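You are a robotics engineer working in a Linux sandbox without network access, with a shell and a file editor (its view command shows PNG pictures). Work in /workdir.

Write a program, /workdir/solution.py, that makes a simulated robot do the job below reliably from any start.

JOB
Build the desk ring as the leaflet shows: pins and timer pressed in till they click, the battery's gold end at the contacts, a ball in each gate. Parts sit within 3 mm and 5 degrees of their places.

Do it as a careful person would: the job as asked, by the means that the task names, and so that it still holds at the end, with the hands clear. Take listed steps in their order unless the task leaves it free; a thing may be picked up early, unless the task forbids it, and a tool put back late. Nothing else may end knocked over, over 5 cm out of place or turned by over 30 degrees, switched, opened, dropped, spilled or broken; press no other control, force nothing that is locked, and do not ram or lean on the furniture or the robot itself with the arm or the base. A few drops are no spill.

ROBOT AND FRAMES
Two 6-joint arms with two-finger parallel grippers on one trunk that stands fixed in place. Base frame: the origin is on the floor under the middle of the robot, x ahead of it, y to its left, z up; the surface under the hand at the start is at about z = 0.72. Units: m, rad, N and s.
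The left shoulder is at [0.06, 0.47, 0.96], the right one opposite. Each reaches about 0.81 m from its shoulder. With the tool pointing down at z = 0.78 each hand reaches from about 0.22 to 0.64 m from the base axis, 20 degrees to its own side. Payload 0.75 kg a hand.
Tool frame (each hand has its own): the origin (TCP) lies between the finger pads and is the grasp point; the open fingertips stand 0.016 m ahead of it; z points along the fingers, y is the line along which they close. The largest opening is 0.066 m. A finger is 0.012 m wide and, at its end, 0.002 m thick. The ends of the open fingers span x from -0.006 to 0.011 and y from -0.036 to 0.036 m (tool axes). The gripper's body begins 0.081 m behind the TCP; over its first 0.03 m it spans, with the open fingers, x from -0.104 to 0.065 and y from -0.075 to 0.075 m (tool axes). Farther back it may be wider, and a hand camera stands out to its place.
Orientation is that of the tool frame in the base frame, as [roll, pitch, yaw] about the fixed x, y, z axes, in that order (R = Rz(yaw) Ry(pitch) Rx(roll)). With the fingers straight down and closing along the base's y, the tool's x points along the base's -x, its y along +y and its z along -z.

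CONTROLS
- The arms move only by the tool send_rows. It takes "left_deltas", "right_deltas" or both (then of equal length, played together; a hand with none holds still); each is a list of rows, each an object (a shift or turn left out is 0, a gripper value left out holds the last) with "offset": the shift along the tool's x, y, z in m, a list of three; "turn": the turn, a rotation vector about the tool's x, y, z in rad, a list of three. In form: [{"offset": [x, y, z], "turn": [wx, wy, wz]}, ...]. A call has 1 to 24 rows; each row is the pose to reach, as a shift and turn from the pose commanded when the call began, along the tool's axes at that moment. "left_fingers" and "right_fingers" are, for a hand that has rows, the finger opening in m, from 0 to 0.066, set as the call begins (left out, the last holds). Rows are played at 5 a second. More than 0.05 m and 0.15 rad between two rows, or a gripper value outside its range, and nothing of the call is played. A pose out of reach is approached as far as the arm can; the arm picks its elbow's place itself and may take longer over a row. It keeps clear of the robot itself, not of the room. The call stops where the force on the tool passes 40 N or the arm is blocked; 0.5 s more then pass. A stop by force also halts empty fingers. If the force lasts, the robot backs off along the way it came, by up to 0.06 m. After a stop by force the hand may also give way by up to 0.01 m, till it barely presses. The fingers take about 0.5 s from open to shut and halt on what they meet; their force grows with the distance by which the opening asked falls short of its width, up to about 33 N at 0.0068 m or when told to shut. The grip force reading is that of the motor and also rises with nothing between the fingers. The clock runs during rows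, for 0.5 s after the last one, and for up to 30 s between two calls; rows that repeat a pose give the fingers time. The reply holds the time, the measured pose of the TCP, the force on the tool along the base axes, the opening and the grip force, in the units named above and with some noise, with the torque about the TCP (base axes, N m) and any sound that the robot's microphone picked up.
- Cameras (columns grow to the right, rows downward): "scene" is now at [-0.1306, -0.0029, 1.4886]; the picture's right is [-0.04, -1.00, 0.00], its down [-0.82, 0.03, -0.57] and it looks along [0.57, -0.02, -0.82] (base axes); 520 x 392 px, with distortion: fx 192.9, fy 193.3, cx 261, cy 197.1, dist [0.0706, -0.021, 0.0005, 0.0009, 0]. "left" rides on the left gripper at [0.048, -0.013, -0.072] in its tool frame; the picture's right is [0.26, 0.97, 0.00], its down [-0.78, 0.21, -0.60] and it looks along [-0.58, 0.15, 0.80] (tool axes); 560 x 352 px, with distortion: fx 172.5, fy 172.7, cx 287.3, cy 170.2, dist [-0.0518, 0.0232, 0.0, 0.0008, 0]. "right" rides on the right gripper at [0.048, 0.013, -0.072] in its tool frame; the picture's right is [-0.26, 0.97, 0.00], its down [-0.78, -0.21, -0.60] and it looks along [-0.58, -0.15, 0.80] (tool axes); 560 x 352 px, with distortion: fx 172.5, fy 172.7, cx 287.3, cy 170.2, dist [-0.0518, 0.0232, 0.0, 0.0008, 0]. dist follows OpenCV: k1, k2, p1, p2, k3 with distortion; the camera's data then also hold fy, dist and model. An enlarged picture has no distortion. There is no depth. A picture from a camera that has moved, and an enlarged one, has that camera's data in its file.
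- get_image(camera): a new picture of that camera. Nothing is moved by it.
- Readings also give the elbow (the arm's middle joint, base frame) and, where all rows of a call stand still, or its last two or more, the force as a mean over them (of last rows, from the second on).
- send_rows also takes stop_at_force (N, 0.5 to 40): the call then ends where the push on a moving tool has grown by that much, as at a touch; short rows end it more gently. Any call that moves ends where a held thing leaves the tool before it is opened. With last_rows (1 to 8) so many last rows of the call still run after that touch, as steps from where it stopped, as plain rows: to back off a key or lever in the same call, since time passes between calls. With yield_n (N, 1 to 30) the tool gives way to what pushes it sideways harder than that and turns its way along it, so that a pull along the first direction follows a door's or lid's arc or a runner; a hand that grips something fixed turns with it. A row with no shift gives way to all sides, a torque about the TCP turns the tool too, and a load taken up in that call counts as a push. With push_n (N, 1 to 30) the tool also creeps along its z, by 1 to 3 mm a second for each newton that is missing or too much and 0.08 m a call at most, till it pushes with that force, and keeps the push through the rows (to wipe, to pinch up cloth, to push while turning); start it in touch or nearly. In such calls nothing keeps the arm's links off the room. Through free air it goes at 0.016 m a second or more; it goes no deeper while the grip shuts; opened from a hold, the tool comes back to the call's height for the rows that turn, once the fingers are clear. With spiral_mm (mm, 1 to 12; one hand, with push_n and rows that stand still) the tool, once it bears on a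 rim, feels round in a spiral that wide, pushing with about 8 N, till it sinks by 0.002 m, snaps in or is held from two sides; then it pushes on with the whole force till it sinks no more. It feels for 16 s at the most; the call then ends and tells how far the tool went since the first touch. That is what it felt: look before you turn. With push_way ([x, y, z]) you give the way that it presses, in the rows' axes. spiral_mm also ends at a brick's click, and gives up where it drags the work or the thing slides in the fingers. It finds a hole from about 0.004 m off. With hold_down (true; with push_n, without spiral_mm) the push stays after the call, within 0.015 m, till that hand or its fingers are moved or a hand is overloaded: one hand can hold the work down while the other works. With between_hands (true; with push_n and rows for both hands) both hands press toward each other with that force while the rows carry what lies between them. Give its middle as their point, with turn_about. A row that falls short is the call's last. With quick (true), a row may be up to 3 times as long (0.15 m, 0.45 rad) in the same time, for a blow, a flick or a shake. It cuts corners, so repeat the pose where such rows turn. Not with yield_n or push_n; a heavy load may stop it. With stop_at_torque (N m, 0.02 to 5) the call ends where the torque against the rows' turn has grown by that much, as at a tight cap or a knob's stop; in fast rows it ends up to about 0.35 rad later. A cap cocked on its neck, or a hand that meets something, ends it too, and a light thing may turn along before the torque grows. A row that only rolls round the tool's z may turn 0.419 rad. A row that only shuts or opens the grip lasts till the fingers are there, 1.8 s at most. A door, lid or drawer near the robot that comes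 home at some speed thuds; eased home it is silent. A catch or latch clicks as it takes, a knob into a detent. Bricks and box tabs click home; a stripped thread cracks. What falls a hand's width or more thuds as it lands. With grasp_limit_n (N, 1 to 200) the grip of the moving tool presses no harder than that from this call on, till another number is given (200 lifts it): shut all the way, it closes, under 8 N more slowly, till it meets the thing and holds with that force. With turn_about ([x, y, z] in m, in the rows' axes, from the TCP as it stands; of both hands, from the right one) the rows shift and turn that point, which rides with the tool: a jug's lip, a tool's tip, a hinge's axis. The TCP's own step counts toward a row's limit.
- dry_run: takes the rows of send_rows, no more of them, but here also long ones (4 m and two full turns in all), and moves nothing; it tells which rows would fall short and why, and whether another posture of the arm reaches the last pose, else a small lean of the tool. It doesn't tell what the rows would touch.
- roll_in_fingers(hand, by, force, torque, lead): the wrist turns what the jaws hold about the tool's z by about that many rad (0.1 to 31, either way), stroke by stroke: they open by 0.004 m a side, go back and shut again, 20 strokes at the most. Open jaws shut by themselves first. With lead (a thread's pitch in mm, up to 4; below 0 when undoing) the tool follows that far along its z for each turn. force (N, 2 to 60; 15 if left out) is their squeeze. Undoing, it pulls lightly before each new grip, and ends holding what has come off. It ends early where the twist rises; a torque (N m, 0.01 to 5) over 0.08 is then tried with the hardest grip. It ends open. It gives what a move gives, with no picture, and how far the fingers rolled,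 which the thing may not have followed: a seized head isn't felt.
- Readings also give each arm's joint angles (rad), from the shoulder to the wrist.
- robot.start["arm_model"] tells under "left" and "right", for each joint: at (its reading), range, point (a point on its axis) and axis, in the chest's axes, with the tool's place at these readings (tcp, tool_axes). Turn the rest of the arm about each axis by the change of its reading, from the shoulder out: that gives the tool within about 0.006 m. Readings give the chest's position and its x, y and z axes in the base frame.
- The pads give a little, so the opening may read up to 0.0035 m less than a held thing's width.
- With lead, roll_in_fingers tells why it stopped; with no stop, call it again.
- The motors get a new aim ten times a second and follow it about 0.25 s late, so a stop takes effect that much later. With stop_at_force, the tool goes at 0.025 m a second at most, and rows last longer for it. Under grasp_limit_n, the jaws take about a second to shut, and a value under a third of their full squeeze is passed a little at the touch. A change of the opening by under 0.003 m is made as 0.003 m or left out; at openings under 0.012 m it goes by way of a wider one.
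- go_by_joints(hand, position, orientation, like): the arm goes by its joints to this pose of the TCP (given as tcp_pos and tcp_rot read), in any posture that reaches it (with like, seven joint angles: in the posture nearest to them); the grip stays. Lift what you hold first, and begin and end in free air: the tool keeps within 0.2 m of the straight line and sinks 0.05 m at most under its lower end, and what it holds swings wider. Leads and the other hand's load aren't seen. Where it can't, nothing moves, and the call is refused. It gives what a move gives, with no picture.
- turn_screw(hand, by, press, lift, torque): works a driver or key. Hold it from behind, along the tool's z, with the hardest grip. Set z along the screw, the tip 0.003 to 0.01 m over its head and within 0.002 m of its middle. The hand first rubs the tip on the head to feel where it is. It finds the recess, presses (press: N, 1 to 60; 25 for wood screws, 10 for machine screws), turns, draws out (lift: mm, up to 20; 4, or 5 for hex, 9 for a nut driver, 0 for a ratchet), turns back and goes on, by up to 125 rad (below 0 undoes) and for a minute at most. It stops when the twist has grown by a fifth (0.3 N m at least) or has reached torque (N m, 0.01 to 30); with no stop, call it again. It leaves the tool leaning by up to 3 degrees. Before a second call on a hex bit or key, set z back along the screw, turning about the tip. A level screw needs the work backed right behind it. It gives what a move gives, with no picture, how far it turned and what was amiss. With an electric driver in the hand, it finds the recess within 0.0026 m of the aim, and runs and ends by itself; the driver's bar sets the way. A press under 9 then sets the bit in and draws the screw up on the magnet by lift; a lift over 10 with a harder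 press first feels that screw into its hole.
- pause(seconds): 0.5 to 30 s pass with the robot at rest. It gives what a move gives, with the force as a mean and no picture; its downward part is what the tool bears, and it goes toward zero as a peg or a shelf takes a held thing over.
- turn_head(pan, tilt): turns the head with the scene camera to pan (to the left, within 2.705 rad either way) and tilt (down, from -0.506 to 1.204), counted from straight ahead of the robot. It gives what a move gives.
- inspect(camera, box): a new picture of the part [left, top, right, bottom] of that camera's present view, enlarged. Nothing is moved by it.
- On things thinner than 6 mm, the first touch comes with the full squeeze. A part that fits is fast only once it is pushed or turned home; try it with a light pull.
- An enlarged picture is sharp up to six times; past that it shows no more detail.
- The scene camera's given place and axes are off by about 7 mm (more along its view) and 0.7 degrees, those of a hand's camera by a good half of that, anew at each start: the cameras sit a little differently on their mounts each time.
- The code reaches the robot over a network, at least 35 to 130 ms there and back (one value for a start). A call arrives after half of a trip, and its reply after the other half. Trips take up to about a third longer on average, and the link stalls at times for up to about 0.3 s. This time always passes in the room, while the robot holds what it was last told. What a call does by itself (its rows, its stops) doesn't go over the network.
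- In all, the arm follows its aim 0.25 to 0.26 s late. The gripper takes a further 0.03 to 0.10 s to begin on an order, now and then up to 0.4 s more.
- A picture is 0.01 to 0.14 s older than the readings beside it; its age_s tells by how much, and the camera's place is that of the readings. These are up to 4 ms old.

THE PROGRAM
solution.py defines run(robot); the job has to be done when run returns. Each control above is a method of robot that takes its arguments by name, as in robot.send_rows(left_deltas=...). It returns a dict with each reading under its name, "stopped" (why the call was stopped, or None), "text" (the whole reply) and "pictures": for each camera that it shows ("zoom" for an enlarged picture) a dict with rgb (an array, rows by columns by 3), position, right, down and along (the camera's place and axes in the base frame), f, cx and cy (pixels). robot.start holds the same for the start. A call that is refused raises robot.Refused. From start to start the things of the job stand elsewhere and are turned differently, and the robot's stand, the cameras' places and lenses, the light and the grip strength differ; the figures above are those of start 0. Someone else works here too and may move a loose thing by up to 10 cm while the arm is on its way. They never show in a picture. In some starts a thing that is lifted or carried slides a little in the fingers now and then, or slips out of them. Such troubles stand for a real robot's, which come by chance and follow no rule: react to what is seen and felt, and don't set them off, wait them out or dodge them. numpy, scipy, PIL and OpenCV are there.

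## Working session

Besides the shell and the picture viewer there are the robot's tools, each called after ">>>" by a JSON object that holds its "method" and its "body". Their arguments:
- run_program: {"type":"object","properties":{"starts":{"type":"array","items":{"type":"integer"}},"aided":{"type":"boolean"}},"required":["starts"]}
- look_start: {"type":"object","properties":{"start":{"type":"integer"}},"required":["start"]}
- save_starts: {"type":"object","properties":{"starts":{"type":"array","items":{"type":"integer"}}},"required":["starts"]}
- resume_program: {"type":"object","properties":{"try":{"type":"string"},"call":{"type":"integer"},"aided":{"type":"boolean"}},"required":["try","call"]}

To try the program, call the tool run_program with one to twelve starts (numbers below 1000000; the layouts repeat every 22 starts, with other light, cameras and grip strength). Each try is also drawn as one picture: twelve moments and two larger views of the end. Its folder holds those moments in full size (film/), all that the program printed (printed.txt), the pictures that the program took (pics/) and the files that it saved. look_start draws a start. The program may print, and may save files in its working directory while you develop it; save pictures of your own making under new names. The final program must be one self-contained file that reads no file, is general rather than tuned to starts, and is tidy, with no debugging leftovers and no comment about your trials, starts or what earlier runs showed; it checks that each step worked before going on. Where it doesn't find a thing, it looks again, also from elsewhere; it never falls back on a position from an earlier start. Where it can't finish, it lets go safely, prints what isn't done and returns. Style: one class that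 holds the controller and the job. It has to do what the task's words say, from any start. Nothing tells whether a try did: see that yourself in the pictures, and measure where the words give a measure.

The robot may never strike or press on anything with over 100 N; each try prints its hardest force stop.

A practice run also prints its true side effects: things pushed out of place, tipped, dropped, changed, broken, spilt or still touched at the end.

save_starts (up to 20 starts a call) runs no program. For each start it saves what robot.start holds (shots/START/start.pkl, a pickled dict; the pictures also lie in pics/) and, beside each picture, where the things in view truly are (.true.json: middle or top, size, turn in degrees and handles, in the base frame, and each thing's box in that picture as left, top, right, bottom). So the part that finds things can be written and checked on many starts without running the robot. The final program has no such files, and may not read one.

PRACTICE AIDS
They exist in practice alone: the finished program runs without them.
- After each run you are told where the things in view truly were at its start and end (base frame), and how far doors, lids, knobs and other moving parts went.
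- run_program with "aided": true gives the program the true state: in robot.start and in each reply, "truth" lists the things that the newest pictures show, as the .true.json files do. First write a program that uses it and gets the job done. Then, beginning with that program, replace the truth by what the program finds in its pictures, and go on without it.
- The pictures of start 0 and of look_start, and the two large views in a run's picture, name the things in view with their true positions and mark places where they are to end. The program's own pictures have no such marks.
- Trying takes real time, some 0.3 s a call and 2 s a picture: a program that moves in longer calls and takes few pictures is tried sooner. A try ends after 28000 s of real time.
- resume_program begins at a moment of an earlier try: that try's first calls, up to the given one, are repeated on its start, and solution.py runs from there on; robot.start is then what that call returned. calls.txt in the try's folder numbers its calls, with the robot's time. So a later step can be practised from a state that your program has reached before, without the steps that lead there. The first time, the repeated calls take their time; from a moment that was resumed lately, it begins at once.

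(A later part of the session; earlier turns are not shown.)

```bash
cd /workdir && cat src/f_kin.py src/g_plan.py src/h_control.py
```

```text
# ---------------------------------------------------------------- arms

UPPER_ARM, FOREARM, HAND, BEND = np.hypot(0.3, 0.06), 0.3, 0.1997, np.arctan2(0.06, 0.3)
JOINT_RANGE = np.array([[-0.9, -1.0, 0.45, -2.2, 0.24, -2.97], [1.9, 1.208, 2.7, 2.2, 2.12, 2.97]])
STIFFNESS = np.array([200, 160, 220, 110, 110, 40])
PAD_OFFSET = shift(3.6 * MM, 0, 0.5 * MM) @ about('y', 0.0035)


def tool_at(arm, joints):
    """The tool pose that the robot reads at these joint angles."""
    q = np.moveaxis(joints, -1, 0)
    return (shift(arm.shoulder) @ about('z', arm.sign * q[0]) @ about('y', q[1] + BEND - np.pi / 2)
            @ shift(UPPER_ARM, 0, 0) @ about('y', q[2] - BEND) @ shift(FOREARM, 0, 0) @ about('x', arm.sign * q[3])
            @ about('y', q[4]) @ about('x', arm.sign * q[5]) @ about('y', np.pi / 2) @ shift(0, 0, HAND))


def joints_at(arm, tool):
    """The joint angles for a tool pose, with the elbow up; out of reach, the arm is stretched."""
    wrist = tool[..., :3, 3] - HAND * tool[..., :3, 2] - arm.shoulder
    span = np.linalg.norm(wrist, axis=-1)
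    bearing = np.arctan2(wrist[..., 1], wrist[..., 0])
    rise = np.arccos(np.clip((UPPER_ARM ** 2 + span ** 2 - FOREARM ** 2) / (2 * UPPER_ARM * span), -1, 1))
    shoulder = np.pi / 2 - BEND - np.arcsin(wrist[..., 2] / span) - rise
    elbow = BEND + np.arccos(np.clip((span ** 2 - UPPER_ARM ** 2 - FOREARM ** 2) / (2 * UPPER_ARM * FOREARM), -1, 1))
    rest = about('y', np.pi / 2 - shoulder - elbow) @ about('z', -bearing) @ tool @ about('y', -np.pi / 2)
    return np.stack([arm.sign * bearing, shoulder, elbow, arm.sign * np.arctan2(rest[..., 1, 0], -rest[..., 2, 0]),
                     np.arccos(np.clip(rest[..., 0, 0], -1, 1)),
                     arm.sign * np.arctan2(rest[..., 0, 1], rest[..., 0, 2])], -1)


def grip_at(arm, joints, error=None):
    """Where the fingers truly are: error holds the offsets of the six joints and of the shoulder's place."""
    error = arm.error if error is None else error
    return shift(error[6:]) @ tool_at(arm, joints + error[:6]) @ PAD_OFFSET


def joints_for(arm, grip):
    return joints_at(arm, shift(-arm.error[6:]) @ grip @ inverse(PAD_OFFSET)) - arm.error[:6]


def leeway(joints):
    """How far the joint nearest to the end of its usable range is from it."""
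    return np.minimum(joints - JOINT_RANGE[0], JOINT_RANGE[1] - joints).min(-1)


def friction_lag(joints, way):
    """How far each joint stays off its aim after moving this way (-1 to 1): it sags, and friction holds it."""
    upper, fore = np.sin(joints[1] + BEND), np.sin(joints[1] + joints[2])
    middle = np.array([0, 6 + 21 * upper, 2 + 5 * fore, 0, 0, 0])
    half = np.array([2.5, 5 + 16 * upper, 3 + 4 * fore, 2, 3.5, 2])
    return (middle - way * half) / 1000


def pushing(arm, joints, force):
    """The aim with which the tool, held up at these joints, pushes with this force."""
    places = tool_at(arm, joints + 1e-5 * np.eye(7, 6))[:, :3, 3]
    extra = (places[:6] - places[6]) / 1e-5 @ force / STIFFNESS
    return joints + extra - friction_lag(joints, np.clip(extra / 0.002, -1, 1))


def pointing(place, bearing, lean=0.0):
    """A grip pose with the fingers down, leaning toward the bearing that its camera looks along."""
    return shift(place) @ about('z', bearing) @ about('y', np.pi - lean)


def drawn_back(grip, distance):
    """A grip pose lifted along the faces that it closes on."""
    return shift(distance * unit(UP - grip[:3, 1] * grip[2, 1])) @ grip


# ---------------------------------------------------------------- room to move

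MAP_CORNER, MAP_SIZE = np.array([0.0, -0.75]), np.array([1000, 1500])
FINGER_ROOM = ((7 * MM, 5, 0.0), (5 * MM, 3, 0.8), (3.3 * MM, 2, 2.5), (2.5 * MM, 1, 6.0))
STOP_COST, FAIR_COST = 2.0, 15.0
SKEWS = [shift(0, 0, 0.0125) @ about('z', twist) @ about('x', tilt) @ shift(0, 0, -0.0125)
         for twist, tilt in itertools.product((0, -0.24, 0.24), (0, -0.17, 0.17))]
HAND_BODY = skin_of(make_shape([box(-30, 28, -75, 75, -115, -81, ''), box(34, 62, -26, 26, -95, -67, ''),
                                box(-108, -28, -24, 24, -135, -78, ''), box(-42, 42, -42, 42, -235, -115, '')]), 0.02)
FINGER = np.array([(x * (5 + back * (0.2 if x > 0 else 0.36)), start + slope * back, 16 - back)
                   for back in (0, 2, 4, 7, 10, 13, 17, 21, 26, 32, 39, 47, 56, 67)
                   for x in (-1, -0.33, 0.33, 1) for start, slope in ((0, 0.1), (1.9, 0.45))]) * MM


def table_map(edge, right, left):
    """Heights of the bare table and the robot's stand; where the table's extent isn't known, they lie lower."""
    x, y = MAP_CORNER[:, None, None] + np.indices(MAP_SIZE) * MM
    heights = np.where((x > edge) & (y > right) & (y < left), TABLE, TABLE - 5 * MM)
    heights[x < 0.19] = 0.835
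    heights[(x < 0.16) & (np.abs(np.abs(y) - 0.47) < 0.1)] = 1.0
    return heights.astype(np.float32)


def cells(points):
    index = np.clip(((points[..., :2] - MAP_CORNER) / MM + 0.5).astype(np.int32), 0, MAP_SIZE - 1)
    return index[..., 0], index[..., 1]


def ground_of(heights, things):
    """Height maps of the table with these things on it, their outlines widened by 0 to 12 mm."""
    heights = heights.copy()
    for thing in things:
        points = apply(thing.pose, thing.kind.skin)
        np.maximum.at(heights, cells(points), points[:, 2].astype(np.float32))
    ground = {0: cv2.morphologyEx(heights, cv2.MORPH_CLOSE, np.ones((3, 3)))}
    for margin in (1, 2, 3, 5):
        ground[margin] = cv2.dilate(ground[0], disc(margin))
    ground[12] = cv2.dilate(ground[5], np.ones((13, 13)))
    return ground


def headroom(heights, poses, points):
    """For each pose, how far the lowest of the points is above the map."""
    world = points @ np.swapaxes(poses[:, :3, :3], 1, 2) + poses[:, None, :3, 3]
    return (world[..., 2] - heights[cells(world)]).min(1, initial=np.inf)


def fingers_at(openings):
    one = FINGER + np.multiply.outer(openings, (0, 0.5, 0))[..., None, :]
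    return np.concatenate([one, one * (1, -1, 1)], -2)


def rate_grips(arm, grips, widths, ground):
    """How awkward each grip pose is (infinite where it can't be taken), and how wide to open for it."""
    costs, openings = np.full(len(grips), np.inf), np.zeros(len(grips))
    live = np.flatnonzero((grips[:, 2, 2] < -0.5) & (np.abs(grips[:, 2, 1]) < 0.6))
    low, high = (joints_for(arm, shift(0, 0, rise) @ grips[live]) for rise in (0, 0.06))
    slack = np.minimum(leeway(low), leeway(high))
    keep = (slack > 0) & (np.abs(high - low).max(1) < 0.7)
    live, slack, low = live[keep], slack[keep], low[keep]
    base = (3 * np.arccos(-grips[live, 2, 2].clip(-1, 1)) ** 2 + 8 * grips[live, 2, 1] ** 2
            + 0.6 * np.maximum(-grips[live, 2, 0], 0) + 12 * np.maximum(0.25 - slack, 0) ** 2 * 4 + 0.15 * low[:, 3] ** 2)
    farther = shift(6 * MM * unit((grips[live, :3, 3] - arm.shoulder) * (1, 1, 0))) @ grips[live]
    base += 3 * (leeway(joints_for(arm, farther)) < 0)
    for pose in arm.mishaps:
        near = np.linalg.norm(grips[live, :2, 3] - pose[:2, 3], axis=1) < 0.06
        base += 2 * near * np.exp(4 * (np.einsum('kij,ij->k', grips[live, :3, :3], pose[:3, :3]) - 3))
    for start in range(0, len(live), 3000):
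        chunk, cost = live[start:start + 3000], base[start:start + 3000]
        room = headroom(ground[12], grips[chunk], HAND_BODY)
        chunk, cost = chunk[room > 0.006], (cost + 100 * np.maximum(0.02 - room, 0))[room > 0.006]
        for gap, margin, extra in FINGER_ROOM:
            opening = np.minimum(widths[chunk] + 2 * gap, 0.0655)
            room = headroom(ground[margin], grips[chunk], fingers_at(opening))
            fits = room > 1.2 * MM
            costs[chunk[fits]] = (cost + extra + 500 * np.maximum(3.5 * MM - room, 0))[fits]
            openings[chunk[fits]] = opening[fits]
            chunk, cost = chunk[~fits], cost[~fits]
    return costs, openings


def grip_table(arms, kind, poses, ground, skew=SKEWS[0]):
    """For each pose of a part, each arm and each grip: the least cost, with the opening and the turn that give it."""
    grips = np.array(poses)[:, None, None] @ kind.turns[:, None] @ (kind.grips.poses @ skew)
    widths = np.broadcast_to(kind.grips.widths, grips.shape[:3]).ravel()
    rated = np.array([rate_grips(arm, grips.reshape(-1, 4, 4), widths, ground) for arm in arms])
    costs, openings = np.moveaxis(rated.reshape(len(arms), 2, *grips.shape[:3]), (1, 2, 3), (0, 2, 1))
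    turns = costs.argmin(0)
    return Record(costs=costs.min(0) + kind.grips.costs / 2, turns=turns,
                  openings=np.take_along_axis(openings, turns[None], 0)[0])


def resting_places(arms, kind, rests, ground):
    """Poses in which a part can be set down: level, clear of other things, and handy for both arms or for one."""
    places = lattice(0.21, 0.54, 0, step=0.015) + (0.44, 0, 0)
    support = cv2.erode(ground[0], disc(6))
    places[:, 2] = support[cells(places)]
    places = places[np.abs(places[:, 2:] - (TABLE, BOARD_TOP, TRAY_TOP)).min(1) < MM]
    reach = np.array([np.linalg.norm(places[:, :2] - arm.shoulder[:2], axis=1) for arm in arms])
    wishes = [(reach.max(0), 3), (reach[0] + 2 * np.maximum(reach[1] - 0.62, 0), 2),
              (reach[1] + 2 * np.maximum(reach[0] - 0.62, 0), 2), *[(np.abs(r - 0.42), 1) for r in reach]]
    poses = []
    for rest, yaw in itertools.product(rests, np.arange(1 if kind.name == 'ball' else 24) * np.pi / 12):
        lying = about('z', yaw) @ rest
        outline = apply(lying, thinned(kind.footing, 150))
        spots = cells(places[:, None] + outline)
        clear = ((ground[12][spots].max(1) < places[:, 2] + MM) & (support[spots].min(1) > places[:, 2] - MM))
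        for rank, count in wishes:
            for _ in range(count if len(rests) == 1 else 1):
                if clear.any():
                    place = places[np.where(clear, rank, np.inf).argmin()]
                    poses.append(shift(place) @ lying)
                    clear &= np.linalg.norm(places - place, axis=1) > 0.028
    return poses


def next_leg(arms, parts, grounds, goals, stops, ground):
    """Who takes which part how, and where to, on the cheapest way to the hardest goal that is fairly within reach.

    grounds holds the ground without each part; stops gives poses in which a part may be set down and taken anew.
    A part that no hand can take squarely is taken a little askew, to be set down nearer."""
    kind, legs = parts[0].kind, []
    for skews, detour in ((SKEWS[:1], 0), (SKEWS[1:], 20)):
        sources = [(part, skew, grip_table(arms, kind, [part.pose], under, skew))
                   for part, under in zip(parts, grounds) for skew in skews]
        taking = np.concatenate([table.costs + 12 * np.linalg.norm(turn_of(skew)) for _, skew, table in sources])
        if taking.min() < np.inf:
            break
    placing, between, stopping = grip_table(arms, kind, goals, ground).costs + kind.grips.costs / 2, [], None
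    for goal in np.argsort(-placing.min((1, 2))):
        onward, heads = placing[goal] + detour, np.full(placing.shape[1:], -1)
        if max(taking.min(), onward.min()) == np.inf:
            continue
        if (taking + onward).min() > taking.min() + placing[goal].min() + STOP_COST:
            between = between or stops()
            if between and stopping is None:
                stopping = grip_table(arms, kind, between, ground).costs
            for _ in range(2 if between else 0):
                via = stopping + (stopping + np.minimum(onward, placing[goal])).min((1, 2), keepdims=True) + STOP_COST
                better = via.min(0) < onward
                onward[better], heads[better] = via.min(0)[better], via.argmin(0)[better]
        p, a, g = np.unravel_index((taking + onward).argmin(), taking.shape)
        if np.isfinite(taking[p, a, g] + onward[a, g]):
            part, skew, table = sources[p]
            legs.append(Record(part=part, arm=arms[a], turn=kind.turns[table.turns[0, a, g]], hold=kind.grips.poses[g],
                               skew=skew, width=kind.grips.widths[g], opening=table.openings[0, a, g],
                               cost=taking[p, a, g] + onward[a, g], to=goals[goal] if heads[a, g] < 0 else between[heads[a, g]]))
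            if legs[-1].cost < FAIR_COST:
                break
    return min(legs, key=lambda leg: leg.cost, default=None)


HOVER, SLID_OFF = 0.06, 6 * MM
MOST_STEPS, MOST_TROUBLES = 40, 11
PRESSED = 'pin', 'timer'
TROUBLES = RuntimeError, ValueError, IndexError, cv2.error
SEAT_PLAY = {'pin': (4.5 * MM, 0.25), 'battery': (3 * MM, 4 * DEG), 'ball': (2.5 * MM, np.inf)}
CALIBRATION_VIEWS = ((-0.1, 0.12, 0.16, 0.8, 0.15), (-0.02, 0.16, 0.13, 1.7, 0.3), (-0.12, 0.03, 0.13, -0.1, 0.2),
                     (-0.08, 0.1, 0.14, 3.2, -0.25), (-0.06, 0.08, 0.12, 1.0, 0.3), (-0.1, 0.1, 0.13, 0.3, 0.1))


class DeskRing:
    """The controller of both arms and the job."""

    def __init__(self, robot):
        self.robot, self.reply, self.clicked = robot, robot.start, False
        self.arms = [Record(name=name, sign=sign, shoulder=np.array([0.06, -0.47 * sign, 0.96]), error=np.zeros(9),
                            aim=None, in_step=False, camera=None, camera_known=False, calibrated=False, parked=False,
                            holding=None, hold=None, square_hold=None, sure=True, origin=None, tries=0, mishaps=[])
                     for name, sign in (('right', 1), ('left', -1))]
        *fixtures, self.kinds = make_kit()
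        self.board, self.tray, self.leaflet = (Record(kind=kind, pose=None, seat=None) for kind in fixtures)
        self.parts, self.assembly, self.troubles = [], self.board.kind.shape, 0
        self.head_error = self.edge = self.table = self.last = None

    # ------------------------------------------------------------ the robot

    def call(self, control, **arguments):
        try:
            reply = getattr(self.robot, control)(**arguments)
        except self.robot.Refused as refusal:
            raise RuntimeError(f'{control} was refused: {refusal}') from refusal
        self.reply = {**self.reply, **reply}
        self.clicked |= 'snap' in reply['text'] or 'click' in reply['text']
        return reply

    def read_tool(self, arm):
        turned = Rotation.from_euler('xyz', self.reply[arm.name + '_tcp_rot']).as_matrix()
        return frame(turned, self.reply[arm.name + '_tcp_pos'])

    def joints(self, arm):
        return joints_at(arm, self.read_tool(arm))

    def grip(self, arm):
        return grip_at(arm, self.joints(arm))

    def opening(self, arm):
        return self.reply[arm.name + '_gripper_width']

    def swing(self, arm, joints):
        """Go by the joints; after that the arm's aim is known again."""
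        tool = tool_at(arm, joints)
        self.call('go_by_joints', hand=arm.name, position=tool[:3, 3].tolist(),
                  orientation=Rotation.from_matrix(tool[:3, :3]).as_euler('xyz').tolist(),
                  like=np.insert(joints, 2, 0).tolist())
        arm.aim, arm.in_step = joints, True

    def send(self, arm, aims, fingers=None, **options):
        """Play joint aims as rows, with more rows between those that are far apart. Tells why it was stopped."""
        queue = []
        for before, aim in zip([arm.aim] + aims, aims):
            tools = tool_at(arm, np.linspace(before, aim, 7))
            steps = np.linalg.norm([difference(*pair).reshape(2, 3) for pair in zip(tools, tools[1:])], axis=2).max(0)
            count = int(max(*6 * steps / (0.045, 0.14), np.abs(aim - before).max() / 0.14)) + 1
            queue += list(np.linspace(before, aim, count + 1)[1:])
        while queue:
            batch, queue = queue[:24], queue[24:]
            rows = inverse(tool_at(arm, arm.aim)) @ tool_at(arm, np.array(batch))
            order = {arm.name + '_deltas': [{'offset': row[:3, 3].tolist(), 'turn': turn_of(row).tolist()} for row in rows]}
            if fingers is not None:
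                order[arm.name + '_fingers'], fingers = float(np.clip(fingers, 0, 0.066)), None
            stopped = self.call('send_rows', **order, **options)['stopped']
            arm.aim, arm.parked = batch[-1], False
            if stopped or options:
                arm.aim, arm.in_step = self.joints(arm) - friction_lag(self.joints(arm), 0), False
            if options and not stopped:
                self.swing(arm, arm.aim)
            if stopped:
                return stopped
        return None

    def follow(self, arm, path, push=None, fingers=None):
        """Take the joints along a path, aiming past their friction; push is a force to end with."""
        path = np.array([self.joints(arm), *path])
        ways = np.clip(np.gradient(path, axis=0) * len(path) / 0.002, -1, 1)
        aims = [joints - friction_lag(joints, way) for joints, way in zip(path, ways)]
        if push is not None:
            pushed = pushing(arm, path[-1], push)
            aims += [(aims[-1] + pushed) / 2, pushed]
        stopped = self.send(arm, aims + aims[-1:], fingers)
        if stopped and push is None:
            raise RuntimeError(f'the {arm.name} arm was {stopped}')

    def line(self, arm, *goals, step=0.02, **options):
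        """Move the grip straight from pose to pose, by steps of this length."""
        path = []
        for start, goal in zip((self.grip(arm), *goals), goals):
            way = difference(goal, start)
            count = int(max(np.linalg.norm(way[:3]) / step, np.linalg.norm(way[3:]) / 0.1)) + 1
            path += [joints_for(arm, displaced(start, way * k / count)) for k in range(1, count + 1)]
        self.follow(arm, path, **options)

    def set_fingers(self, arm, opening):
        """Open or shut the fingers with the arm at ease; a stop halts them, so they are told once more."""
        for _ in range(2):
            at_ease = self.joints(arm) - friction_lag(self.joints(arm), 0)
            if opening and np.abs(arm.aim - at_ease).max() > 0.03:
                self.send(arm, list(np.linspace(arm.aim, at_ease, 5)[1:]))
            if not self.send(arm, [at_ease] * 4, opening):
                return

    def bear_down(self, arm, goal):
        """Push straight down toward a grip pose, harder and harder, till there is a click or the hand slides off."""
        for force in range(4, 33, 4):
            off = (self.grip(arm) - goal)[:3, 3]
            if self.clicked or self.reply[arm.name + '_contact_force'][2] > 32 or np.linalg.norm(off[:2]) > SLID_OFF:
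                return
            if self.send(arm, [pushing(arm, joints_for(arm, shift(0, 0, off[2] / 2) @ goal), -force * UP)] * 3):
                return

    def travel(self, arm, goal, fingers=None):
        """Go to a grip pose by the joints, with the shoulder raised enough to pass over everything."""
        for other in self.arms:
            if other is not arm:
                self.park(other)
        if self.grip(arm)[2, 3] < TABLE + 0.07:
            self.line(arm, drawn_back(self.grip(arm), HOVER))
        start, end = self.joints(arm), joints_for(arm, goal)
        body = [HAND_BODY, *fingers_at(np.array([0.02, 0.066]))]
        if arm.holding:
            body.append(apply(inverse(arm.hold), arm.holding.kind.footing))
        heights, shares = self.ground()[12], np.linspace(0, 1, 41)
        for lift in (0, 0.06, 0.12, 0.2, 0.3, 0.45, 0.7):
            path = start + np.outer(shares, end - start)
            path[:, 1] -= np.interp(shares, (0, 0.2, 0.8, 1), (0, lift, lift, 0))
            room = headroom(heights, grip_at(arm, path), np.vstack(body))
            if (room > np.interp(shares, (0, 0.2, 0.8, 1), (room[0], 0.03, 0.03, room[-1])).clip(None, 0.03) - 0.008).all():
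                break
        self.follow(arm, path[[8, 32, 40]], fingers=fingers)
        if np.abs(self.joints(arm) - end).max() > 0.025 or not arm.in_step:
            self.swing(arm, end - friction_lag(end, 0))

    def park(self, arm):
        """Take a hand out of the other's way and out of the head's view."""
        if not arm.parked:
            goal = pointing((0.3, -0.6 * arm.sign, 1.03), 0)
            arm.parked = True
            if self.table is None:
                self.swing(arm, joints_for(arm, goal))
            else:
                self.travel(arm, goal)
            arm.parked = True

    # ------------------------------------------------------------ cameras

    def look(self, arm, around=None, radius=0.0):
        """A picture from a hand, enlarged round a point if one is given."""
        if around is None:
            picture = self.call('get_image', camera=arm.name)['pictures'][arm.name]
        else:
            wide = make_view(self.robot.start['pictures'][arm.name], self.grip(arm) @ arm.camera)
            at = pixels_of(wide, around + radius * np.r_[np.eye(3), -np.eye(3)])
            half = min(max((np.ptp(at, axis=0) / wide.size).max() / 2, 1 / 9), 0.5) * wide.size
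            middle = np.clip((at.min(0) + at.max(0)) / 2, half, wide.size - half)
            part = [int(v) for v in np.r_[middle - half, middle + half]]
            picture = self.call('inspect', camera=arm.name, box=part)['pictures']['zoom']
        grip = self.grip(arm)
        fingers = make_shape(finger_pair(self.opening(arm) / MM, 1), 100)
        return make_view(picture, grip @ arm.camera, [(fingers, grip)])

    def calibrate_camera(self, arm):
        """Find where the camera sits on the hand from the outline of the open fingers."""
        picture = self.call('get_image', camera=arm.name)['pictures'][arm.name]
        told = inverse(self.read_tool(arm) @ PAD_OFFSET) @ told_pose(picture)
        tips = make_shape(finger_pair(self.opening(arm) / MM, root=-34), 0.7)
        keep = tips.points[:, 2] > -0.03
        tips = Record(**{**vars(tips), 'points': tips.points[keep], 'tangents': tips.tangents[keep],
                         'sharp': tips.sharp[keep] & False, 'normals': [n[keep] for n in tips.normals]})
        arm.camera = told
        views = [make_view(picture, told), self.look(arm, apply(self.grip(arm), (0, 0, 0.005)), 0.045)]
        views[1].pose, views[1].hiding = told, []
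        start = search(views[0], tips, [np.eye(4)], lattice(0.013, 0.011, 0.014, step=MM))[0]
        found = fit(views, tips, start, [0.005] * 3 + [0.4 * DEG] * 3, (6, 4, 3, 3, 2, 2, 1.5, 1, 1, 1))
        arm.camera = inverse(found.pose) @ told
        arm.camera_known = found.quality > 0.85

    def calibrate_arm(self, arm):
        """Find how far the joints are off their readings, by looking at the board from several postures."""
        shape, middle, sightings = self.assembly, shift(self.assembly.middle), []
        if arm.camera is None:
            self.calibrate_camera(arm)

        def misfit(error):
            misses = [root @ difference(grip_at(arm, joints, error) @ seen @ middle, self.board.pose @ middle) / 3
                      for joints, seen, root in sightings]
            return np.r_[np.ravel(misses), error / (0.025, 0.004, 0.004, 0.04, 0.03, 0.06, 0.012, 0.012, 0.003)]

        for ahead, aside, height, bearing, lean in CALIBRATION_VIEWS:
            goal = pointing(self.board.pose[:3, 3] + (ahead, -arm.sign * aside, height), arm.sign * bearing, lean)
            while leeway(joints_for(arm, goal)) < 0:
                goal = shift(0.02 * (arm.shoulder - goal[:3, 3]) * (1, 1, 0)) @ goal
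            self.travel(arm, goal, fingers=0.066)
            if not arm.camera_known:
                self.calibrate_camera(arm)
            view, = behind([self.look(arm)], self.things(self.board, self.leaflet))
            reach = 0.012 if sightings else 0.04
            starts = search(view, shape, self.board.pose @ about('z', np.arange(-3, 4) * 2 * DEG), lattice(reach, reach, 0, step=3 * MM))
            found = max((fit([view], shape, start, [0.02] * 3 + [0.08] * 3, (8, 6, 4, 4, 3, 2, 1.5, 1, 1))
                         for start in starts[:2]), key=lambda found: found.quality)
            if arm.camera_known and found.quality > 0.55:
                root = np.linalg.cholesky(found.knowledge).T
                sightings.append((self.joints(arm), inverse(self.grip(arm)) @ found.pose, root))
                arm.error = least_squares(misfit, arm.error, x_scale=0.01, loss='soft_l1').x
            if len(sightings) >= 4 and np.abs(misfit(arm.error)).mean() < 2 and np.abs(arm.error[6:]).max() < 0.02:
                arm.calibrated = True
                return
        arm.error = np.zeros(9)
        raise RuntimeError(f'the {arm.name} hand does not see the board well')
```

```bash
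cd /workdir && sed -n 1,290p src/i_job.py
```

```text
    # ------------------------------------------------------------ what stands where

    def things(self, *without):
        return [thing for thing in (self.board, self.tray, self.leaflet, *self.parts)
                if thing.pose is not None and not any(thing is other for other in without)]

    def ground(self, *without):
        return ground_of(self.table, self.things(*without))

    def loose(self, kind):
        return [part for part in self.parts if part.kind is kind and part.seat is None]

    def open_seats(self, kind):
        taken = [part.seat for part in self.parts if part.kind is kind]
        return [number for number in range(len(kind.seats)) if number not in taken]

    def missing(self, kind):
        return len(self.open_seats(kind)) - len(self.loose(kind))

    def vacant(self, poses, kind):
        """Those of these poses in which no part of the kind is known to be."""
        middles = [apply(part.pose, kind.centre) for part in self.things() if part.kind is kind]
        return [pose for pose in poses if all(np.linalg.norm(apply(pose, kind.centre) - middle) > 0.014 for middle in middles)]

    def fixture_under(self, pose):
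        for fixture in (self.board, self.tray):
            if (np.abs(apply(inverse(fixture.pose), pose[:3, 3])[:2]) < fixture.kind.shape.corners[:, :2].max(0)).all():
                return fixture
        return None

    def set_fixture(self, fixture, pose):
        """Note where the board or the tray stands now; what is on it goes along."""
        pose = levelled(pose, fixture.pose[2, 3])
        for part in self.things(self.board, self.tray, self.leaflet):
            if self.fixture_under(part.pose) is fixture:
                part.pose = pose @ inverse(fixture.pose) @ part.pose
        fixture.pose = pose

    def update_assembly(self):
        """The board and the parts that are home on it, as one shape."""
        solids = list(self.board.kind.solids)
        for part in self.parts:
            if part.home:
                seat = part.kind.seats[part.seat]
                solids += [moved(solid, frame(seat[:3, :3], seat[:3, 3] / MM)) for solid in part.kind.solids]
        self.assembly = make_shape(solids, 2.5)

    def mosaic(self, camera, pose):
        """An overhead view of the table, from enlarged pictures of a camera."""
        wide = make_view(self.robot.start['pictures'][camera], pose)
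        points = lattice(0.37, 0.68, 0, step=0.02) + (0.58, 0, TABLE)
        at = pixels_of(wide, points[in_picture(wide, points)])
        size = wide.size * max(wide.focal[0] * SURVEY_SCALE / (pose[2, 3] - TABLE) / 1.3, 1 / 6)
        views = []
        for cell in np.unique((at - at.min(0)) // (0.93 * size), axis=0):
            corner = np.clip(at.min(0) + (0.93 * cell - 0.035) * size, 0, wide.size - size)
            picture = self.call('inspect', camera=camera, box=[round(v) for v in np.r_[corner, corner + size]])['pictures']['zoom']
            views.append(make_view(picture, pose))
        return overhead(views, np.array([0.2, -0.68]), np.array([0.95, 0.68]))

    def survey(self):
        """Look the table over with the head's camera: keep what is still there, and find the rest."""
        for arm in self.arms:
            self.park(arm)
        self.call('turn_head', pan=0.0, tilt=0.8)
        pose = told_pose(self.call('get_image', camera='scene')['pictures']['scene'])
        view = self.mosaic('scene', pose if self.head_error is None else self.head_error @ pose)
        if self.head_error is None:
            self.get_bearings(view)
        for fixture, shape in ((self.board, self.assembly), (self.tray, self.tray.kind.shape)):
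            kind = Record(**{**vars(fixture.kind), 'shape': shape})
            if not still_there(view, kind, fixture.pose, 0.8):
                pose = find_fixture(view, kind, on_table(view, self.edge))
                if pose is not None:
                    self.set_fixture(fixture, pose)
        self.parts = [part for part in self.parts
                      if still_there(*behind([view], self.things(part)), part.kind, part.pose, 0.55 if part.home else 0.85)]
        if self.troubles % 4 < 3:
            self.find_missing(view)
        self.update_assembly()

    def get_bearings(self, view):
        """Find the fixtures and the table's edge; the level board tells how the head's camera is off."""
        pose = find_fixture(view, self.board.kind, view.shown, rise=0.015, lean=0.012)
        if pose is None:
            raise RuntimeError('the board is not in sight')
        pose = fit([view], self.board.kind.shape, pose, (0.01, 0.01, 0.012, 0.012, 0.012, 0.1), (2, 1.5, 1, 1)).pose
        self.board.pose = levelled(pose, BOARD_TOP)
        error = self.board.pose @ inverse(pose)
        view.pose = error @ view.pose
        self.edge = near_edge(view, self.board.pose)
        self.tray.pose = find_fixture(view, self.tray.kind, on_table(view, self.edge))
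        if self.tray.pose is None:
            raise RuntimeError('the tray is not in sight')
        self.leaflet.pose = find_leaflet(view, self.leaflet.kind, self.board.pose)
        self.head_error, self.table = error, table_map(self.edge, *self.board.pose[1, 3] + np.array([-0.2, 0.2]))

    def find_missing(self, view):
        """Look in an overhead view for the parts whose places aren't known, the plainest kinds first."""
        free = on_table(view, self.edge)
        for thing in self.things():
            shape = thing.kind.shape
            bare = (shape.colours == thing.kind.colour) & (thing is self.board or thing is self.tray)
            free &= ~cover(view, apply(thing.pose, shape.triangles[~bare]), 6 if thing is self.leaflet else 2)
        heights = ground_of(np.full(MAP_SIZE, TABLE, np.float32), [self.board, self.tray])[0]
        for kind in 2 * sorted(self.kinds, key=lambda kind: PLAINEST_FIRST.index(kind.colour)):
            if self.missing(kind):
                places = self.vacant([*self.goals(kind), *(self.tray.pose @ nest for nest in kind.nests)], kind)
                for pose in find_parts(view, kind, self.missing(kind), self.things(), free, heights, places):
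                    self.parts.append(Record(kind=kind, pose=pose, seat=None, home=False, examined=False))
                    free &= ~cover(view, apply(pose, kind.shape.triangles))
        for thing in self.things():
            aside = thing.pose[1, 3] + np.array([-0.03, 0.03])
            self.table = np.maximum(self.table, table_map(self.edge, *np.sort(np.r_[aside, self.board.pose[1, 3]])[::2]))

    def scan(self, arm, aside):
        """Look for missing parts across the table, with a hand's camera."""
        self.travel(arm, pointing((0.45, -aside * arm.sign, 1.0), arm.sign * np.pi / 2, 0.35), fingers=0.066)
        view = self.mosaic(arm.name, self.grip(arm) @ arm.camera)
        view.shown &= ~cover(view, apply(self.grip(arm), make_shape(finger_pair(66, 2), 100).triangles))
        self.find_missing(view)

    # ------------------------------------------------------------ close looks

    def measure_fixture(self, fixture, views):
        """Fit the board or the tray in close views; gives its pose as this hand sees it."""
        shape = self.assembly if fixture is self.board else fixture.kind.shape
        views = behind(views, [thing for thing in self.things(fixture) if thing.seat is None or not thing.home])
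        found = refind(views[::-1], shape, fixture.pose, 0.012, 0.08, 0.005)
        if found.quality < 0.4:
            raise RuntimeError(f'the {fixture.kind.name} is not where it was')
        self.set_fixture(fixture, found.pose)
        return found.pose

    def measure_part(self, arm, part, reach=0.012):
        """Fit a part that lies under the hand; gives the views. A pin that lies may point either way."""
        shape, guesses = part.kind.shape, [part.pose]
        if part.kind.name == 'pin' and abs(part.pose[2, 2]) < 0.5:
            guesses.append(turned(part.pose, (0, 0, 0.025), np.pi * UP))
        views = [self.look(arm, apply(part.pose, shape.middle), shape.radius + reach), self.look(arm)]
        close = behind(views[:1], self.things(part))
        found = max((refind(close, shape, guess, reach, 0.25, 0.05) for guess in guesses), key=edges_met)
        if found.quality < 0.55:
            other = max((refind(close, shape, shift(0, 0, rise * MM) @ guess, reach, 0.25, 0.2)
                         for guess in guesses for rise in (-8, -4, 4, 8)), key=edges_met)
            found = other if other.quality > max(0.5, 1.2 * found.quality) else found
        if found.quality < 0.4 or found.count < 25:
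            self.parts = [other for other in self.parts if other is not part]
            raise RuntimeError(f'a {part.kind.name} is not where it was')
        part.pose = label_up(views[0], found.pose) if part.kind.name == 'battery' else found.pose
        return views

    def measure_neighbours(self, part, views):
        for thing in self.things(part, self.board, self.leaflet):
            near = np.linalg.norm(apply(thing.pose, thing.kind.footing) - part.pose[:3, 3], axis=1).min()
            if thing.seat is None and near < part.kind.shape.radius + 0.04:
                found = refind(behind(views[::-1], self.things(thing)), thing.kind.shape, thing.pose, 0.008, 0.1)
                if found.quality > 0.55 and found.count > 20:
                    thing.pose = displaced(thing.pose, difference(found.pose, thing.pose) * (1, 1, 0, 0, 0, 1))

    def measure_hold(self, arm, around):
        """Fit the part in the fingers, in views that also show what lies round a point; gives the views."""
        part, grip = arm.holding, self.grip(arm)
        middle = apply(grip @ inverse(arm.hold), part.kind.shape.middle)
        radius = part.kind.shape.radius + 0.008 + 0.3 * np.linalg.norm(around - middle)
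        views = [self.look(arm, 0.7 * middle + 0.3 * around, radius), self.look(arm)]
        close = behind(views[:1], self.things(self.leaflet))
        holds = [arm.hold] if abs(arm.hold[:3, 1] @ arm.square_hold[:3, 1]) > 0.995 else [arm.hold, arm.square_hold]
        found = max((refind(close, part.kind.shape, grip @ inverse(hold), 0.008, 0.4, axes=grip[:3, (2, 0, 1)])
                     for hold in holds), key=edges_met)
        arm.sure = found.quality > 0.45
        if arm.sure:
            arm.hold = inverse(found.pose) @ grip
        return behind(views, [Record(kind=part.kind, pose=grip @ inverse(arm.hold))])

    # ------------------------------------------------------------ taking and putting

    def approach(self, arm, *goals, **options):
        """Come down along a line on which nothing should be met. Empty fingers that end beside it come down anew."""
        start, allowance = self.grip(arm), np.eye(4)
        for last in (arm.holding, False, True):
            self.line(arm, *(allowance @ goal for goal in goals), **options)
            miss = (goals[-1] - self.grip(arm))[:3, 3]
            if np.linalg.norm(miss[:2]) > 0.008 or not -0.0045 < miss[2] < 0.014:
                raise RuntimeError(f'something is in the way of the {arm.name} hand')
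            if last or np.linalg.norm(miss[:2]) < 2.4 * MM and miss[2] < 4.5 * MM:
                return
            self.line(arm, start)
            allowance = shift(0.6 * miss) @ allowance

    def reach_for(self, arm, grip, opening):
        self.approach(arm, drawn_back(grip, 0.035), drawn_back(grip, 0.004), grip, step=0.01, fingers=opening)

    def close_on(self, arm, width, opening):
        self.set_fingers(arm, 0)
        if abs(self.opening(arm) - width) > 0.005:
            self.let_go(arm, opening)
            raise RuntimeError('the fingers did not close on what they were to take')

    def check_grasp(self, arm):
        part = arm.holding
        if self.opening(arm) < 0.008:
            self.parts, arm.holding = [other for other in self.parts if other is not part], None
            raise RuntimeError(f'the {part.kind.name} has slipped out')

    def let_go(self, arm, opening):
        arm.holding = None
        self.set_fingers(arm, opening)
        self.line(arm, drawn_back(self.grip(arm), 0.01), drawn_back(self.grip(arm), HOVER))

    def take(self, leg):
        """Take a part as planned. False if, seen from close by, it can't be taken that way."""
        arm, part, hold = leg.arm, leg.part, leg.hold @ leg.skew
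        self.travel(arm, drawn_back(part.pose @ leg.turn @ hold, HOVER), fingers=min(leg.opening + 0.02, 0.066))
        self.measure_neighbours(part, self.measure_part(arm, part))
        grip = part.pose @ leg.turn @ hold
        (cost,), (opening,) = rate_grips(arm, grip[None], leg.width[None], self.ground(part))
        if cost > leg.cost + 4.5:
            arm.mishaps.append(grip)
            return False
        self.reach_for(arm, grip, opening)
        self.close_on(arm, leg.width, opening)
        arm.holding, arm.hold, arm.square_hold, arm.sure = part, hold, leg.hold, True
        arm.origin, arm.tries, part.pose = part.pose, 0, None
        self.line(arm, shift(0, 0, 0.02) @ grip, shift(0, 0, HOVER) @ grip)
        return True

    def rate_turns(self, arm, pose, ground):
        """For each turn in which the held part can be put to a pose: the cost, and how wide the fingers may open."""
        turns = arm.holding.kind.turns
        return rate_grips(arm, pose @ turns @ arm.hold, np.full(len(turns), self.opening(arm) + MM), ground)

    def best_turn(self, arm, pose):
        costs, openings = self.rate_turns(arm, pose, self.ground())
        if costs.min() == np.inf:
            raise RuntimeError(f'the {arm.holding.kind.name} is held in a way that does not suit its place')
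        return arm.holding.kind.turns[costs.argmin()], openings[costs.argmin()]

    def put(self, arm, pose):
        """Put the held part down at a pose, which may be a seat or a hole in the tray."""
        part, kind, fixture = arm.holding, arm.holding.kind, self.fixture_under(pose)
        seat = self.seat_at(kind, shift(0, 0, -kind.release) @ pose)
        way, opening = self.best_turn(arm, pose)
        self.travel(arm, shift(0, 0, HOVER) @ pose @ way @ arm.hold)
        self.check_grasp(arm)
        views = self.measure_hold(arm, pose[:3, 3])
        goal, self.clicked = pose, False
        if fixture:
            place = inverse(fixture.pose) @ pose
            goal, pose = self.measure_fixture(fixture, views) @ place, fixture.pose @ place
        if seat is not None and not arm.sure:
            raise RuntimeError(f'the {kind.name} is not held as it was taken')
        if seat is None and not (kind.name == 'pin' and pose[2, 2] > 0.9):
            self.approach(arm, shift(0, 0, 0.012) @ goal @ way @ arm.hold, step=0.01)
            self.line(arm, goal @ way @ arm.hold, step=0.006, push=-1.5 * UP)
        else:
            self.insert(arm, goal @ shift(0, 0, -kind.release * (seat is not None)), way)
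        if seat is not None and (self.clicked or kind.name not in PRESSED):
            pose = self.board.pose @ kind.seats[seat]
        elif seat is not None and kind.name == 'pin':
            pose = self.pin_in_hole(arm, pose)
        part.pose, part.examined = pose, False
        self.let_go(arm, opening)
        self.check_put(arm, part)

    def insert(self, arm, seat, way):
        """Lead the held part into a seat; if it comes to bear on the rim, feel for the way in."""
        kind = arm.holding.kind
        *entry, goal = [seat @ shift(point) @ way @ arm.hold for point in (*kind.entry, kind.release * UP)]
        force = 12 if kind.name == 'timer' else 5
        self.approach(arm, *entry, step=0.01)
        self.line(arm, goal, step=0.003, push=None if kind.release else -force * UP)
        short = (self.grip(arm) - goal)[2, 3]
        if short > (3 if kind.name == 'battery' else 2) * MM and kind.name != 'ball' and not self.clicked:
            self.send(arm, [arm.aim] * 2, push_n=force + 5, spiral_mm=4, push_way=(-self.grip(arm)[2, :3]).tolist())

    def pin_in_hole(self, arm, pose):
        """Before a pin is let go, see that it stands in its hole; gives its pose."""
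        board = self.measure_fixture(self.board, self.measure_hold(arm, pose[:3, 3]))
        seen = self.board.pose @ inverse(board) @ self.grip(arm) @ inverse(arm.hold)
        if self.seat_at(arm.holding.kind, seen, 0.009) is None:
            raise RuntimeError('the pin has not found its hole')
        return seen

    def seat_at(self, kind, pose, above=0.0):
        """The open seat on which a part in this pose sits, or over which it stands by no more than this."""
        for number in self.open_seats(kind):
            off = inverse(self.board.pose @ kind.seats[number]) @ pose
            middle = apply(off, kind.shape.middle) - kind.shape.middle
```

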